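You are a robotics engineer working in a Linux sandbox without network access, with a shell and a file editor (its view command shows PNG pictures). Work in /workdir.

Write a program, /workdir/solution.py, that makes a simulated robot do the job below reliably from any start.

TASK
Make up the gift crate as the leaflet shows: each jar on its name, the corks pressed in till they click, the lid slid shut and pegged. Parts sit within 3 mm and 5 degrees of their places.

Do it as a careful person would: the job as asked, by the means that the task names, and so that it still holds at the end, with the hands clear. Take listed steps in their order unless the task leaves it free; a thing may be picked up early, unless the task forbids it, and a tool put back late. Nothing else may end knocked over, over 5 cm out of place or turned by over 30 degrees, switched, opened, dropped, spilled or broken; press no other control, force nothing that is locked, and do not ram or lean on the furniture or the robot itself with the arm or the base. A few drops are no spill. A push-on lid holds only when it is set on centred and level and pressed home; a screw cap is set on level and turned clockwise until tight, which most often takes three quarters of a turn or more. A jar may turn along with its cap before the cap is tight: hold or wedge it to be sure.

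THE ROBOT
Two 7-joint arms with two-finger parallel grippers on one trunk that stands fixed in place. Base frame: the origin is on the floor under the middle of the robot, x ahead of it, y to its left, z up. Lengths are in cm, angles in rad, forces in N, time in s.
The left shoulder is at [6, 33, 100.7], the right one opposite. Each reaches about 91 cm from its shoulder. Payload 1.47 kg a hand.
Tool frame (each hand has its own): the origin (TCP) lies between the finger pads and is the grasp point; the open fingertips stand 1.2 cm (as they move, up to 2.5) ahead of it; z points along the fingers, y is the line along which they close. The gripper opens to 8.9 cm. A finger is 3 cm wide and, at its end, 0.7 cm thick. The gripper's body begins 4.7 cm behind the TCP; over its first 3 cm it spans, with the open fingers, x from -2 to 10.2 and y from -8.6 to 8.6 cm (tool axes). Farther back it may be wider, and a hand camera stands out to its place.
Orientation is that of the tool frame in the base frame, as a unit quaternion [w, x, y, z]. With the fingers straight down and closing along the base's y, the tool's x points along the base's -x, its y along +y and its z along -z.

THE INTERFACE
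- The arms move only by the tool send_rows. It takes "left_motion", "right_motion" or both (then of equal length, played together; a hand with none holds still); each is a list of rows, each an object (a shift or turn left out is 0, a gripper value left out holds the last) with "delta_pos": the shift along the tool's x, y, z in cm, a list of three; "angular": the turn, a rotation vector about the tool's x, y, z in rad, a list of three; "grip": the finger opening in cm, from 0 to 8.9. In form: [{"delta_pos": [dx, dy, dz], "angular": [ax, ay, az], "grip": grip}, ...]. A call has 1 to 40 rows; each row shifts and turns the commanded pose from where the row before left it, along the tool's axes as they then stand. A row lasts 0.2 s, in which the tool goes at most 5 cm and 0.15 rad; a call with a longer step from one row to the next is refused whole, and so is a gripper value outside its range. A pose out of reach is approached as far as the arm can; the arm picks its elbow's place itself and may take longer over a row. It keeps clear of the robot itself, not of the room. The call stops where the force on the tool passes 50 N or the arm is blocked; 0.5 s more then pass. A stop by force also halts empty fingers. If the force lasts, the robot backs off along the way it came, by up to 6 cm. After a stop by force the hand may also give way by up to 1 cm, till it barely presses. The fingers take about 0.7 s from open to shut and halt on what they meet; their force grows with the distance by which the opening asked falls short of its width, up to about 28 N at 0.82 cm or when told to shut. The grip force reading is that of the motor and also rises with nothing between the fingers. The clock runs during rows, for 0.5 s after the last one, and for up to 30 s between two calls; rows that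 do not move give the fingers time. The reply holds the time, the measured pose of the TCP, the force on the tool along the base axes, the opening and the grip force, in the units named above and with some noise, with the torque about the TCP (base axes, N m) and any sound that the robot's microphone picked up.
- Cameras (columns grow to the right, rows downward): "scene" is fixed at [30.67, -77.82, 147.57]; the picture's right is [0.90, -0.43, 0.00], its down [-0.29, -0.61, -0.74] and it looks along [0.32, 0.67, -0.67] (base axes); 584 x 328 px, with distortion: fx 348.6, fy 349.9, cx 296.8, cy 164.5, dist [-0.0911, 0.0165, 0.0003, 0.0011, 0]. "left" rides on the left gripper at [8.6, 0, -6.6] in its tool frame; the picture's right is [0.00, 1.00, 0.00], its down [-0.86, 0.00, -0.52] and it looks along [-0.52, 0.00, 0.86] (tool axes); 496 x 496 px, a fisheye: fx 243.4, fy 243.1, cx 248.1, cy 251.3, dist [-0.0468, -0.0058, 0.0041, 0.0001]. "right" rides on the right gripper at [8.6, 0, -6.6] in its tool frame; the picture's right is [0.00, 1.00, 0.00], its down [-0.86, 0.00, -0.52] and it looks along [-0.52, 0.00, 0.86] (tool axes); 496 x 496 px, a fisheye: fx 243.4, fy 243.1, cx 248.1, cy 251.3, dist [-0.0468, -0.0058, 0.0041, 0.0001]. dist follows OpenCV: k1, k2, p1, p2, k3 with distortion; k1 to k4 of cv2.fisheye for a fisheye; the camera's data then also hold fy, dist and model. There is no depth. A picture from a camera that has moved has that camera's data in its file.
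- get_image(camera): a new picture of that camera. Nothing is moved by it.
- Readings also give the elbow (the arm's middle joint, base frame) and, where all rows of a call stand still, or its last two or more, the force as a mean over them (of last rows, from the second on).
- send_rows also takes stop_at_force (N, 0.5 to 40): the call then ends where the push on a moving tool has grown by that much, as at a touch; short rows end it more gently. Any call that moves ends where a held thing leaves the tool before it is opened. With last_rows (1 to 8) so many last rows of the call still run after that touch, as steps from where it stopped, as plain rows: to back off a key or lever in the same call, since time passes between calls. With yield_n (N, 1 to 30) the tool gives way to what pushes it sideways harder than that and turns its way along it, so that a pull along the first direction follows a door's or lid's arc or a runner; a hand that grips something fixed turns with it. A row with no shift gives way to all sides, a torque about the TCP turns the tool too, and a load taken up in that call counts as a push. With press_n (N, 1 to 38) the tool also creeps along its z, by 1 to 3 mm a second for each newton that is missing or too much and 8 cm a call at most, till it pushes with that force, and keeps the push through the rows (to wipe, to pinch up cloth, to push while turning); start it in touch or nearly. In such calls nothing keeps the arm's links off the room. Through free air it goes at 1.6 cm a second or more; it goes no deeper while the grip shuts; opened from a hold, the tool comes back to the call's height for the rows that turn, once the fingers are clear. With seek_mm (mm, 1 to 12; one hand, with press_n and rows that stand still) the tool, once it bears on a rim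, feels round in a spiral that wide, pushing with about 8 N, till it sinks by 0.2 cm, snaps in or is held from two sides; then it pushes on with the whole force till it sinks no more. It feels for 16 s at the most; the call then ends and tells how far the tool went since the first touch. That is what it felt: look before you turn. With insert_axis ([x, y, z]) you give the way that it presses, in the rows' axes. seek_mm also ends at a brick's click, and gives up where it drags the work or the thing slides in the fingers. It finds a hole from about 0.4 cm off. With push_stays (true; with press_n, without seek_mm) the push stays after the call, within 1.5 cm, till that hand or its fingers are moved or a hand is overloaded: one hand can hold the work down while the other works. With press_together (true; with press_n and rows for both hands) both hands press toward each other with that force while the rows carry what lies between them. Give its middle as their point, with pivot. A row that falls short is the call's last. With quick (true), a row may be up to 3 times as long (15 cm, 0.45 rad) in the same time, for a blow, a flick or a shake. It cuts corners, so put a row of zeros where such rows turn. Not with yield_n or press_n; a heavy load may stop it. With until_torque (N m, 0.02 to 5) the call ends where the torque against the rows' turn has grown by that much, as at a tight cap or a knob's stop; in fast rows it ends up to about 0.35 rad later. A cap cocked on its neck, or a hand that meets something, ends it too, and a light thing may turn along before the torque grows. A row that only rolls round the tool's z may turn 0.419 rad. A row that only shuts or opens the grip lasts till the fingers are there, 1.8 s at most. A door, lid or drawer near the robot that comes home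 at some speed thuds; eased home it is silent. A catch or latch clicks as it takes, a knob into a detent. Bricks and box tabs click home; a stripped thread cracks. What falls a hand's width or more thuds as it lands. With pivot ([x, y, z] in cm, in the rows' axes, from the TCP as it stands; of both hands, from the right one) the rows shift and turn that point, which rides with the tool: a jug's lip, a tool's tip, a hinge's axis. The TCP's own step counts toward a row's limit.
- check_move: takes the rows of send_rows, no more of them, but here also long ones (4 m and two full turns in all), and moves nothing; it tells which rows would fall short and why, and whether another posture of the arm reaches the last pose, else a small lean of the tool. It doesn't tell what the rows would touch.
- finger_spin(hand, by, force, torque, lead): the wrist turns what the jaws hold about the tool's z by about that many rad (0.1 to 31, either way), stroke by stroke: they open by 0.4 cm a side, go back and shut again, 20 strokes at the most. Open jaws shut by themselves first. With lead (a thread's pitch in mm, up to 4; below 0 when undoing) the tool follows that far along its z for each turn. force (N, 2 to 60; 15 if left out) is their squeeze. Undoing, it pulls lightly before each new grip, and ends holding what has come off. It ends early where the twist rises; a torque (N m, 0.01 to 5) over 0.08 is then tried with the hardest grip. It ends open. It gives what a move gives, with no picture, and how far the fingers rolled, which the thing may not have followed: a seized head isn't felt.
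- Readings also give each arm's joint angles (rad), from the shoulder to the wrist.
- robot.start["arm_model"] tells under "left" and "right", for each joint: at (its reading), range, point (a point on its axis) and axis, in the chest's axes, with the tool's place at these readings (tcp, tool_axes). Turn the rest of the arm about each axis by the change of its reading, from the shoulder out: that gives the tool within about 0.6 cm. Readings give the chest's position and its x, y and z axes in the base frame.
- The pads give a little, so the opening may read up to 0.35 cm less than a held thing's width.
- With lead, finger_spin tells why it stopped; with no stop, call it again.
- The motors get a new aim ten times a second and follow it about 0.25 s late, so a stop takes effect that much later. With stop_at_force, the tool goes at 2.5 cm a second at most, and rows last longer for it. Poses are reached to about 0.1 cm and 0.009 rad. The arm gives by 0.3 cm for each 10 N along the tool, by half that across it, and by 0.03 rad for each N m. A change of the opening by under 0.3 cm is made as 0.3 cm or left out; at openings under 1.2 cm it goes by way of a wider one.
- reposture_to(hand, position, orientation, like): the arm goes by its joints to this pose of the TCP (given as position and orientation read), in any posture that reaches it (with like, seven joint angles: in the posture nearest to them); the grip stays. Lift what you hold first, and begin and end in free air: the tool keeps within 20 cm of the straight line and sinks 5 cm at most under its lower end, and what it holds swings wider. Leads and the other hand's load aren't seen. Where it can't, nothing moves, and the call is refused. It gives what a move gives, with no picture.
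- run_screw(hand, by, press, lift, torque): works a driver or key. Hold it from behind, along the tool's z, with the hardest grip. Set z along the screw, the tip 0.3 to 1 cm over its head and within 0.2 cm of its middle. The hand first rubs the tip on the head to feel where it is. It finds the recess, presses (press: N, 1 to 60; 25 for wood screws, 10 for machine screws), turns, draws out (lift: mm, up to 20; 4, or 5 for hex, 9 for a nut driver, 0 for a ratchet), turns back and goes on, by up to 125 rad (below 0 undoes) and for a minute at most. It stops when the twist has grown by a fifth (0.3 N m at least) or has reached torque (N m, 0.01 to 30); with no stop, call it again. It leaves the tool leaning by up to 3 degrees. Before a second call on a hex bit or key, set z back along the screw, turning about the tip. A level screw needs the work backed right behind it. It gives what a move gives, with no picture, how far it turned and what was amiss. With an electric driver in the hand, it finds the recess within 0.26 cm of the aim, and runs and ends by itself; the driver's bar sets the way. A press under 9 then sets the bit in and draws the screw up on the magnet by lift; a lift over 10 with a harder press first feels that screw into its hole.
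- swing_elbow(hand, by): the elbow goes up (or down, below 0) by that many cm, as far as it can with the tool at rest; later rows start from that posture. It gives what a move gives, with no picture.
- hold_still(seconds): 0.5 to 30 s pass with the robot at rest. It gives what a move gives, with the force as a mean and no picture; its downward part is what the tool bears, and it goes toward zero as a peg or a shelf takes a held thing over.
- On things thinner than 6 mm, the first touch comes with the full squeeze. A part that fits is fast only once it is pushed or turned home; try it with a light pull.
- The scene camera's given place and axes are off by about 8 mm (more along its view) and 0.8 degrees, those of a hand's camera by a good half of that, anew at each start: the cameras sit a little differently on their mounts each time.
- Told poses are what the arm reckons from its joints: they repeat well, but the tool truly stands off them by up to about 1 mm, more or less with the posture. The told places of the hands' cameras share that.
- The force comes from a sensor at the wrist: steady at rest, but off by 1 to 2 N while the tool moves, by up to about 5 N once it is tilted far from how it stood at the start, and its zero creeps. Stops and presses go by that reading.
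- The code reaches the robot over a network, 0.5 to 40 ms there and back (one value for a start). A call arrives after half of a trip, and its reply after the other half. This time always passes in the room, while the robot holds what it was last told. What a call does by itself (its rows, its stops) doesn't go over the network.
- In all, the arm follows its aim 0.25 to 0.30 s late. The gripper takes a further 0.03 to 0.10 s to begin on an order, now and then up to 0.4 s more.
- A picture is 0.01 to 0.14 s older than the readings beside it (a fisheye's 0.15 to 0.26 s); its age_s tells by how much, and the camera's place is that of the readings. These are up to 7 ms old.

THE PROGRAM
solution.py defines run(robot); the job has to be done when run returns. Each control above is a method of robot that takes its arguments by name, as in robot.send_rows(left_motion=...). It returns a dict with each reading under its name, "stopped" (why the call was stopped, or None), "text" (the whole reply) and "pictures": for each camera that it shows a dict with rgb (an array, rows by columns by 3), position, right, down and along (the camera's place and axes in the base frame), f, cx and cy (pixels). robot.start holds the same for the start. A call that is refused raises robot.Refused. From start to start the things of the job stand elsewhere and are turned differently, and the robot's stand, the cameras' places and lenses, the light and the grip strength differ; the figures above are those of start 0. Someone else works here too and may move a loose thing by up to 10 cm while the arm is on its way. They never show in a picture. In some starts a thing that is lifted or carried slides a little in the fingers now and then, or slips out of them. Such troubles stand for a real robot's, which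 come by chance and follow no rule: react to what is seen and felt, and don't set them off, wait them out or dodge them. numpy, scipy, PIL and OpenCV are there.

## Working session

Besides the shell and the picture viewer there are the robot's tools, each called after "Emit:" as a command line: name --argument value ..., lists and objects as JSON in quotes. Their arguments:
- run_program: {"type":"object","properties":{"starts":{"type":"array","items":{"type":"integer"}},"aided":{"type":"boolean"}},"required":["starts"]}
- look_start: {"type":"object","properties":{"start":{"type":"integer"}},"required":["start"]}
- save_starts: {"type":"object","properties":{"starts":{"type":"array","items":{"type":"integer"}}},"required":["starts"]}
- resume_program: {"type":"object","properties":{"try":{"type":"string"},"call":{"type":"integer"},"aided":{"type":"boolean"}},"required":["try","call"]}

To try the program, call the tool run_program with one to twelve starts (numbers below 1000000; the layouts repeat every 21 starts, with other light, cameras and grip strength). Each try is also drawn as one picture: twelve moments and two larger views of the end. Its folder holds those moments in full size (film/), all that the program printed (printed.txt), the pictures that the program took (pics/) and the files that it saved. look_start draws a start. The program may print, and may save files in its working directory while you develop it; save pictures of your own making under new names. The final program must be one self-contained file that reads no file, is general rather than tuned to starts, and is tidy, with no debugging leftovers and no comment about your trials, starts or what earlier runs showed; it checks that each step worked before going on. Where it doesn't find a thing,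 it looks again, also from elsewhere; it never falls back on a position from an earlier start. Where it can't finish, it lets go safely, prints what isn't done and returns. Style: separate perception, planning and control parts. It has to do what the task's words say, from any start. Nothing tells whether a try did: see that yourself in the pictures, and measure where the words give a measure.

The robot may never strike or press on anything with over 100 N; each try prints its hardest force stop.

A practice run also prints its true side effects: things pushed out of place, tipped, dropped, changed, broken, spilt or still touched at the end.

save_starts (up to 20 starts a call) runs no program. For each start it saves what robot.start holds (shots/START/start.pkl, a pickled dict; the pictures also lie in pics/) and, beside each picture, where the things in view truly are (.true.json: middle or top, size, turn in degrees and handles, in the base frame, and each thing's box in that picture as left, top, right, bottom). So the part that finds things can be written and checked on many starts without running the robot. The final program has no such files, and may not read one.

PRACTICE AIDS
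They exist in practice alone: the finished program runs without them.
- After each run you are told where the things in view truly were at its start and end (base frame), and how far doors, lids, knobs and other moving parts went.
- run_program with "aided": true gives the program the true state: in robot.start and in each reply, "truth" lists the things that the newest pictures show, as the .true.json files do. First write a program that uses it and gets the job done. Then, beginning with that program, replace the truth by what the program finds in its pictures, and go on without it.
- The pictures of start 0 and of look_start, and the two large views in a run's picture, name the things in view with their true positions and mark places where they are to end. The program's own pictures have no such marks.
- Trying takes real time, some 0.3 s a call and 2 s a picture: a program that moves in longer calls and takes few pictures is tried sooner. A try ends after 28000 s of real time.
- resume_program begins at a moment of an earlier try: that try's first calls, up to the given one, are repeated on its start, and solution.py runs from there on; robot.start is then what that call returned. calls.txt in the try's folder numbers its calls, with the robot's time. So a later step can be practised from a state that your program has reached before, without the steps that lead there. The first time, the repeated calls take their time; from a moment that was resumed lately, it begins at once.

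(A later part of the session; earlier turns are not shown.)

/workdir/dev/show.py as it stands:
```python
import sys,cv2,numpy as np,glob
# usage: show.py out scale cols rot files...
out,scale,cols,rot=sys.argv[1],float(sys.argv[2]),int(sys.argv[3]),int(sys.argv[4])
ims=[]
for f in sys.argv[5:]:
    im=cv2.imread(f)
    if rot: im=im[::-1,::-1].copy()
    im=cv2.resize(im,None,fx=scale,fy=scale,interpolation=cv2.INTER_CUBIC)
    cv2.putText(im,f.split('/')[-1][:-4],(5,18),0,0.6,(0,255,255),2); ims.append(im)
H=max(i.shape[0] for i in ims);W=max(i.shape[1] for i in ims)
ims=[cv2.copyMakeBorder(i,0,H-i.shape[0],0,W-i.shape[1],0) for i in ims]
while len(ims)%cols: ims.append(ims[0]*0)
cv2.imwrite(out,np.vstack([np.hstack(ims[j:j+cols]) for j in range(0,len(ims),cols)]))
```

View /workdir/runs/047_start107/film.png

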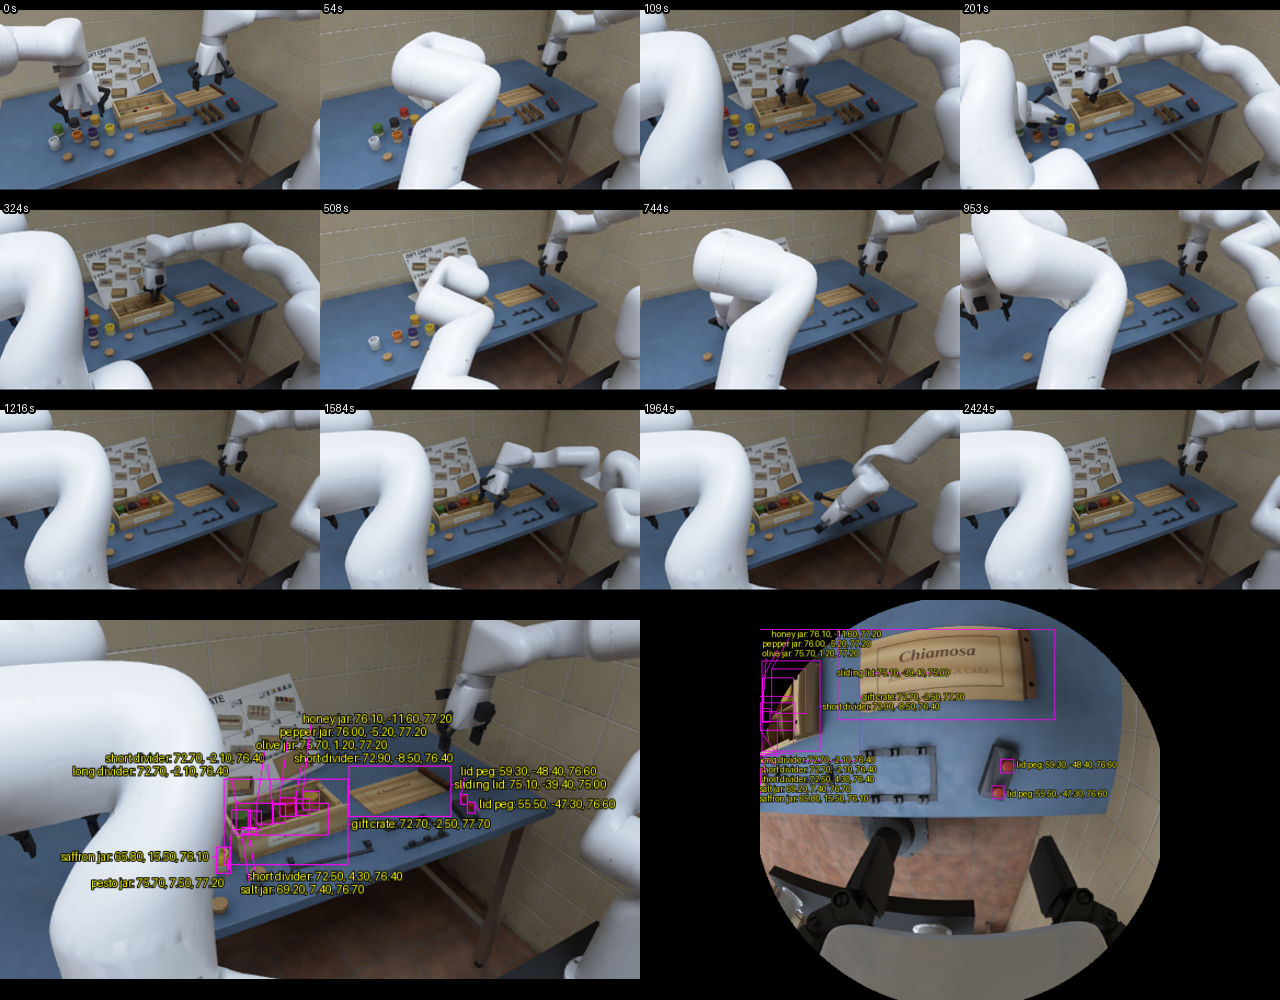

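```bash
cd /workdir; ls runs/047_start107/pics/*.png | sed 's/.*\///' | tail -45 | tr '\n' ' '; echo; ls runs/047_start112/pics/*.png | sed 's/.*\///' | head -50 | tr '\n' ' '; cat src/55_survey.py
```

```text
780_right.png 783_left.png 785_left.png 787_left.png 789_left.png 791_left.png 793_left.png 795_left.png 797_left.png 799_left.png 801_left.png 803_left.png 805_left.png 807_left.png 809_left.png 811_left.png 813_left.png 816_left.png 818_left.png 820_left.png 822_left.png 826_left.png 828_left.png 830_left.png 832_left.png 835_right.png 837_right.png 839_right.png 841_right.png 843_right.png 845_right.png 847_right.png 849_right.png 852_right.png 854_right.png 856_right.png 858_right.png 862_right.png 864_right.png 866_right.png 868_right.png 870_right.png 872_right.png 874_right.png 876_right.png 
000_left.png 000_right.png 000_scene.png 005_right.png 008_right.png 010_right.png 013_right.png 016_right.png 018_right.png 028_left.png 030_left.png 033_left.png 035_left.png 038_left.png 040_left.png 048_left.png 051_left.png 053_left.png 056_left.png 058_left.png 062_right.png 065_right.png 067_right.png 070_right.png 073_right.png 077_left.png 081_right.png 083_right.png 086_right.png 088_right.png 090_right.png 094_left.png 096_left.png 099_left.png 101_left.png 103_left.png 107_left.png 109_left.png 112_left.png 114_left.png 116_left.png 120_right.png 122_right.png 125_right.png 127_right.png 129_right.png 133_left.png 137_right.png 139_right.png 141_right.png 

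# ======================================================================================
# Looking around: moves the cameras and keeps the scene up to date
# ======================================================================================

LOOKOUTS = [("right", 70, -5), ("right", 57, -6), ("right", 58, -32), ("right", 76, -36), ("right", 58, -46),
            ("left", 58, 18), ("left", 74, 20), ("left", 62, 34), ("left", 80, 34), ("left", 84, 8)]


def lookouts_near(point):
    return sorted(LOOKOUTS, key=lambda lookout: np.hypot(*(np.array(lookout[1:]) - point[:2])))


class Surveyor:
    def __init__(self, arms, scene):
        self.arms, self.scene = arms, scene
        self.views = {}

    def find(self, shape, near, count=1, yaw=0.0):
        """Frames of things of a shape, looked for from one lookout after another, the nearest first."""
        yaws = (0.0,) if shape.round else yaw + np.radians(np.arange(-45, 46, 2.5))
        for turned_by, (side, x, y) in product((None, 0.7), lookouts_near(near)):
            key, point = (turned_by, side, x, y), np.array([x, y, TABLE_TOP])
            if key not in self.views:
                self.views[key] = self.arms.use(side).look_at(point, 27.0 if shape.radius > 13 else 24.0, turned_by)
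            for frame in self.scene.spot(self.views[key], shape, point, 17.0, yaws, count):
                yield frame
                count -= 1
            if not count:
                return
        raise Mishap(f"a {shape.colour} part is nowhere to be seen")

    def seek(self, thing, point):
        """Looks at a point from several sides; gives the likeliest pose of a lost thing near it, and its score."""
        scene, hand = self.scene, self.arms.nearer(point)
        ahead = bearing(hand.side, point)
        views = [hand.look_at(point, 20.0)] + [hand.look_at(point, 17.0, ahead + yaw, 7.0) for yaw in (-1.5, 0.0, 1.5)]
        for other in scene.resting():
            if other.shape.round and np.linalg.norm(other.frame.p - point) < 12:
                scene.track(views[0], other, 1.0)
        return scene.search(views, thing, point)

    def find_fallen(self, thing):
        """Finds a thing that may lie any way up, beginning where it was lost."""
        last, best = thing.middle, (0.0, None)
        for place in [last] + [(x, y) for _, x, y in lookouts_near(last)]:
            point = np.r_[place[:2], TABLE_TOP + 2.5]
            for _ in range(3):
                score, frame = self.seek(thing, point)
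                point, before = frame(thing.shape.sketch.middle), point
                if score < 0.08 or np.linalg.norm(point - before) < 5.0:
                    break
            best = max(best, (score, frame), key=lambda found: found[0])
            if best[0] > 0.17:
                break
        need(best[0] > 0.08, f"the {thing.name} is nowhere to be seen")
        thing.set(best[1])

    def glance(self, thing, hand=None):
        """Looks at a thing from above, and notes whether it or a neighbour has gone."""
        hand = self.arms.use(hand.side) if hand else self.arms.nearer(thing.frame.p)
        self.scene.review(hand.look_at(thing.frame.p, 22.0), thing)

    def locate(self, thing, hand=None):
        """Makes sure where a thing is, and finds again whatever has gone from its place."""
        scene, crate = self.scene, self.scene.crate
        if not thing.lost:
            self.glance(thing, hand)
        if not crate.lost and not scene.held and any(other.lost for other in scene.things):
            self.glance(crate)
        if crate.lost:
            self.views = {}
            scene.lose_around_crate()
            crate.set(next(self.find(CRATE, crate.frame.p, 1, crate.frame.yaw)))
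            scene.lose_around_crate()
        for other in scene.things:
            if other.lost and not scene.held:
                self.find_fallen(other)

    def check_hold(self, hand):
        """Sees whether what a hand carries has slid in its fingers; only the lid shows well to its own camera."""
        thing, blockers = self.scene.held, self.scene.solids()
        if thing.shape is LID:
            view = hand.look()
        else:
            watcher = self.arms.other(hand)
            pose = side_viewpoint(self.scene, watcher.side, hand.pose, thing.frame.p)
            if not pose:
                return
            view = watcher.look(pose, WIDE_OPEN)
            blockers += [solid.placed(hand.pose).grown(0.15) for solid in gripper_solids(hand.opening)]
        fit = fit_held(view, thing.shape, thing.frame, hand.pose, blockers)
        slide = np.linalg.norm(fit.frame(thing.shape.underside) - thing.frame(thing.shape.underside), axis=1).max()
        if fit.share > 0.6 and fit.doubt[2] < 0.05 and slide > 0.25:
            hand.hold = hand.pose.inverse() @ fit.frame
            thing.set(fit.frame)

    def calibrate(self, side):
        """Finds how the camera sits on the hand, and how high the hand truly is over the table."""
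        hand, crate = self.arms.use(side), self.scene.crate
        yaws, views, frames = np.radians(np.arange(-140, -39, 3)), [], []
        for k in range(6):
            poses = calibration_poses(side, crate.frame.p + UP)
            view = hand.look(poses[k - 1]) if k else hand.look_at(crate.frame.p, 28.0)
            for _, frame in search(view, CRATE, TABLE_TOP, crate.frame.p, 12.0 if k else 20.0, yaws):
                fit = fit_floating(view, frame)
                if fit.share > 0.75 and fit.count > 150:
                    views, frames = views + [view], frames + [fit.frame]
                    crate.set(Frame.upright(*fit.frame.p[:2], TABLE_TOP, fit.frame.yaw))
        need(len(views) >= 5, "the crate is in too few views")
        _, frame, share = calibrate(views, frames)
        need(share > 0.7, "the crate moved between the views")
        touch = need(plan_touch(side, frame((0.0, -6.8, RIM)), frame.yaw + np.pi / 2), "the crate is out of reach")
        touch = touch.shifted(touch.R[:, 0] * 1.5 * (touch.R[2, 0] > 0.01))
        hand.travel(touch.raised(2.0), grip=0.0)
        felt = hand.creep(touch.raised(0.5)) and not hand.creep(touch.raised(-0.6), 3.0, 0.08)
        table = frame.p[2] + hand.pose.p[2] - touch.p[2]
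        hand.move(touch.raised(3.0))
        need(felt, "the crate's rim is not where it was seen")
        hand.mount_error, frame, share = calibrate(views, [frame] * len(views), table)
        hand.height_error += table - TABLE_TOP
        hand.aimed = hand.pose
        crate.set(Frame.upright(*frame.p[:2], TABLE_TOP, frame.yaw))

    def survey(self):
        """Finds the leaflet, which is in the arms' way, and every part of the kit."""
        scene, self.views = self.scene, {}
        scene.things, scene.fixtures = [scene.crate], []
        for height, yaw in ((30.0, 0.0), (34.0, -0.4), (26.0, 0.4)):
            foot = find_leaflet(self.arms.use("left").look_at(scene.crate.frame.p, height, yaw, 1.0))
            if foot:
                scene.fixtures = [solid.placed(foot) for solid in leaflet_solids()]
                break
        names = sorted(CELLS, key=lambda name: name == "salt")    # glare can make any jar look white
        parts = [(f"{name} jar", JARS[name], (76 if name in BACK_ROW else 70, 24), 1, 0.0) for name in names]
        parts += [("cork", CORK, (58, 22), 4, 0.0), ("lid", LID, (76, -36), 1, -np.pi / 2),
                  ("long divider", LONG_DIVIDER, (57, -6), 1, -np.pi / 2),
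                  ("short divider", SHORT_DIVIDER, (58, -32), 3, 0.0), ("peg", PEG, (58, -46), 2, 0.0)]
        for name, shape, near, count, yaw in parts:
            for frame in self.find(shape, near, count, yaw):
                scene.add(name, shape, frame)
```

```bash
cd /workdir; ls runs/047_start107/pics/*.png | sed 's/.*\///' | sed 's/.png//' | sed -n 55,150p | tr '\n' ' '; echo; sed -n '400,470p' runs/047_start107/calls.txt | cut -c1-60 | tr '\n' ';' | cut -c1-2500; echo; cat src/35_scene.py
```

```text
220_left 229_left 237_left 239_left 242_left 248_left 257_left 259_left 261_left 269_right 272_left 274_left 276_left 278_left 281_left 283_left 289_left 299_right 302_left 304_left 311_left 320_right 324_left 326_left 333_left 342_left 352_left 361_left 363_left 365_left 374_right 377_left 379_left 381_left 383_left 386_left 388_left 390_left 392_left 394_left 396_left 399_left 401_left 403_left 405_left 407_left 409_left 412_left 414_left 416_left 418_left 420_left 422_left 424_left 427_left 430_right 432_right 434_right 436_right 439_right 441_right 443_right 445_right 447_right 449_right 451_right 453_right 458_right 460_right 462_right 464_right 466_right 468_right 470_right 472_right 476_right 479_left 481_left 483_left 485_left 487_left 489_left 491_left 493_left 496_left 498_left 500_left 502_left 504_left 506_left 508_left 510_left 513_left 515_left 517_left 519_left 
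400 935.4 s send_rows;401 935.4 s get_image;402 953.4 s send_rows;403 957.6 s reposture_to;404 959.7 s send_rows;405 959.8 s get_image;406 963.5 s send_rows;407 963.6 s get_image;408 967.4 s send_rows;409 967.4 s get_image;410 971.2 s send_rows;411 971.2 s get_image;412 989.9 s send_rows;413 990.0 s get_image;414 994.2 s send_rows;415 994.2 s get_image;416 998.4 s send_rows;417 998.4 s get_image;418 1002.7 s send_rows;419 1002.7 s get_image;420 1020.9 s send_rows;421 1024.2 s send_rows;422 1024.3 s get_image;423 1028.0 s send_rows;424 1030.1 s send_rows;425 1030.2 s get_image;426 1034.1 s send_rows;427 1034.2 s get_image;428 1038.3 s send_rows;429 1038.4 s get_image;430 1042.5 s send_rows;431 1042.6 s get_image;432 1060.3 s send_rows;433 1060.3 s get_image;434 1064.4 s send_rows;435 1064.4 s get_image;436 1068.6 s send_rows;437 1068.6 s get_image;438 1072.9 s send_rows;439 1072.9 s get_image;440 1091.2 s send_rows;441 1091.2 s get_image;442 1095.2 s send_rows;443 1095.3 s get_image;444 1099.1 s send_rows;445 1099.1 s get_image;446 1102.9 s send_rows;447 1102.9 s get_image;448 1121.0 s send_rows;449 1121.0 s get_image;450 1124.8 s send_rows;451 1124.8 s get_image;452 1128.6 s send_rows;453 1128.7 s get_image;454 1132.4 s send_rows;455 1132.5 s get_image;456 1150.5 s send_rows;457 1150.5 s get_image;458 1154.7 s send_rows;459 1154.7 s get_image;460 1158.9 s send_rows;461 1158.9 s get_image;462 1163.3 s send_rows;463 1163.4 s get_image;464 1180.5 s send_rows;465 1184.5 s reposture_to;466 1187.8 s send_rows;467 1187.9 s get_image;468 1192.1 s send_rows;469 1192.1 s get_image;470 1196.1 s send_rows;



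class Thing:
    """A part of the kit and where it was last seen; once packed, it rides with the crate."""

    def __init__(self, name, shape, frame):
        self.name, self.shape = name, shape
        self.tried_grips = []    # tool poses from which it has not been got
        self.stand_at(frame)

    @property
    def packed(self):
        return self.carrier is not None

    @property
    def frame(self):
        return self.carrier.frame @ self.local if self.packed else self.local

    @property
    def upright(self):
        return self.frame.tilt < 0.01

    @property
    def middle(self):
        return self.frame(self.shape.sketch.middle)

    def set(self, frame, carrier=None):
        self.carrier, self.lost = carrier, False
        self.local = carrier.frame.inverse() @ frame if carrier else frame

    def stand_at(self, frame):
        """Notes that it was found upright, in its stand if it has one."""
        self.set(frame)
        self.home, self.stand = frame, [solid.placed(frame) for solid in self.shape.stand]

    def eluded(self, pose):
        return any(np.linalg.norm(pose.p - other.p) < 0.8 and abs(pose.R[:, 1] @ other.R[:, 1]) > 0.98
                   for other in self.tried_grips)

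    def solids(self):
        return [solid.placed(self.frame) for solid in self.shape.solids]


class Scene:
    """What is known of the table: the kit's parts and what else stands on it."""

    def __init__(self):
        self.things, self.fixtures = [], []
        self.crate = self.held = None

    def add(self, name, shape, frame):
        self.things.append(Thing(name, shape, frame))
        return self.things[-1]

    def of(self, *shapes):
        return [thing for thing in self.things if thing.shape in shapes]

    def loose(self, *shapes):
        return [thing for thing in self.of(*shapes) if not thing.packed]

    def resting(self, without=None):
        return [thing for thing in self.things if thing not in (without, self.held) and not thing.lost]

    def solids(self, without=None):
        stands = [solid for thing in self.things for solid in thing.stand]
        return self.fixtures + stands + [solid for thing in self.resting(without) for solid in thing.solids()]

    def search(self, views, thing, centre):
        """How sure the views are that a lost thing lies near a point, any way up, and its frame."""
        stands = [solid for other in self.things for solid in other.stand]
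        known = [(solid, ("label", "salt")) for solid in self.fixtures] + [(solid, ("olive",)) for solid in stands]
        known += [(solid, (other.shape.colour, "label")) for other in self.resting(thing) for solid in other.solids()]
        score, frame = find_anywhere(views, thing.shape, known, stands + self.fixtures, centre)
        on_leaflet = any(solid.gap(frame(thing.shape.hull)).min() < 0.5 for solid in self.fixtures)
        return score * (0.5 if on_leaflet else 1.0), frame    # its drawings look much like the parts

    def cork_on(self, jar):
        return next((cork for cork in self.of(CORK)
                     if cork.packed and np.linalg.norm((cork.frame.p - jar.frame.p)[:2]) < 1.5), None)

    def spot(self, view, shape, centre, reach, yaws, count=1):
        """Where things of a shape that are lost or not known yet stand in a view, the surest first."""
        riders = [thing for thing in self.resting() if thing.packed and thing.carrier.lost]
        others = [thing for thing in self.resting() if thing not in riders]
        blockers = [solid for thing in others for solid in thing.solids()]
        found = []
        for score, frame in search(view, shape, TABLE_TOP + shape.lift, centre, reach, yaws, count + 2, blockers):
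            if len(found) == count or score < shape.min_score:
                break
            if shape is not CRATE and any(crowds(shape, frame, other) for other in others):
                continue
            if shape in JARS.values() and jar_colour(view, frame, shape) != shape.colour:
                continue
            load = [solid.placed(frame @ thing.local) for thing in riders for solid in thing.shape.solids]
            fit = fit_standing(view, shape, frame, 0.6, blockers + load)
            if fit.share > 0.6 and fit.doubt[:2].max() < 0.2:
                found.append(fit.frame)
        return found

    def lose_around_crate(self):
        """Loose things in the crate or in its way can't be counted on to have stayed when it has moved."""
        for thing in self.resting(self.crate):
            thing.lost = not thing.packed and crowds(CRATE, self.crate.frame, thing)

    def track(self, view, thing, reach=0.6):
        """Fits a thing anew near where it was; tells whether the view shows it there."""
        blockers = self.solids(thing) + (self.held.solids() if self.held else [])
        fit = fit_standing(view, thing.shape, thing.frame, reach, blockers)
        sure = fit.share > 0.62 and fit.count >= 15 and fit.doubt[:2].max() < (0.05 if thing is self.crate else 0.2)
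        unmoved = fit.hidden or (fit.share > 0.45 and np.linalg.norm(fit.frame.p - thing.frame.p) < 0.2)
        if sure:
            thing.set(fit.frame, thing.carrier)
        return sure or (unmoved and not thing.packed and thing.shape not in (CRATE, LID))

    def review(self, view, thing):
        """Tracks a thing and notes what the view shows to be gone from its place; tells whether all is still there."""
        thing.lost = not self.track(view, thing)
        near = [other for other in self.resting(thing) if np.linalg.norm(other.frame.p - view.eye.p) < 35]
        gone = [other for other in near if not other.packed and other.shape.width > 1
                and is_gone(view, other.shape, other.frame, self.solids(other))]
        for other in gone:
            other.lost = True
        return not (thing.lost or gone)


def footprint(shape, frame):
    plan = shape.plan + np.sign(shape.plan) * (0.0, 0.8 * (shape.width < 1))
    return frame(np.c_[plan, np.zeros(len(plan))])[:, :2].astype(np.float32)


def crowds(shape, frame, thing):
    """Whether a shape at this frame would share its place with a thing."""
    plans = footprint(shape, frame), footprint(thing.shape, thing.frame)
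    return cv2.intersectConvexConvex(*plans)[0] > 0.25 * min(map(cv2.contourArea, plans))
```

```bash
cd /workdir; P=runs/047_start112/pics; python dev/show.py v/a.png 0.6 4 1 $P/048_left.png $P/051_left.png $P/053_left.png $P/056_left.png $P/058_left.png $P/062_right.png $P/065_right.png $P/067_right.png $P/070_right.png $P/073_right.png $P/077_left.png $P/081_right.png
```

```text
(no output)
```

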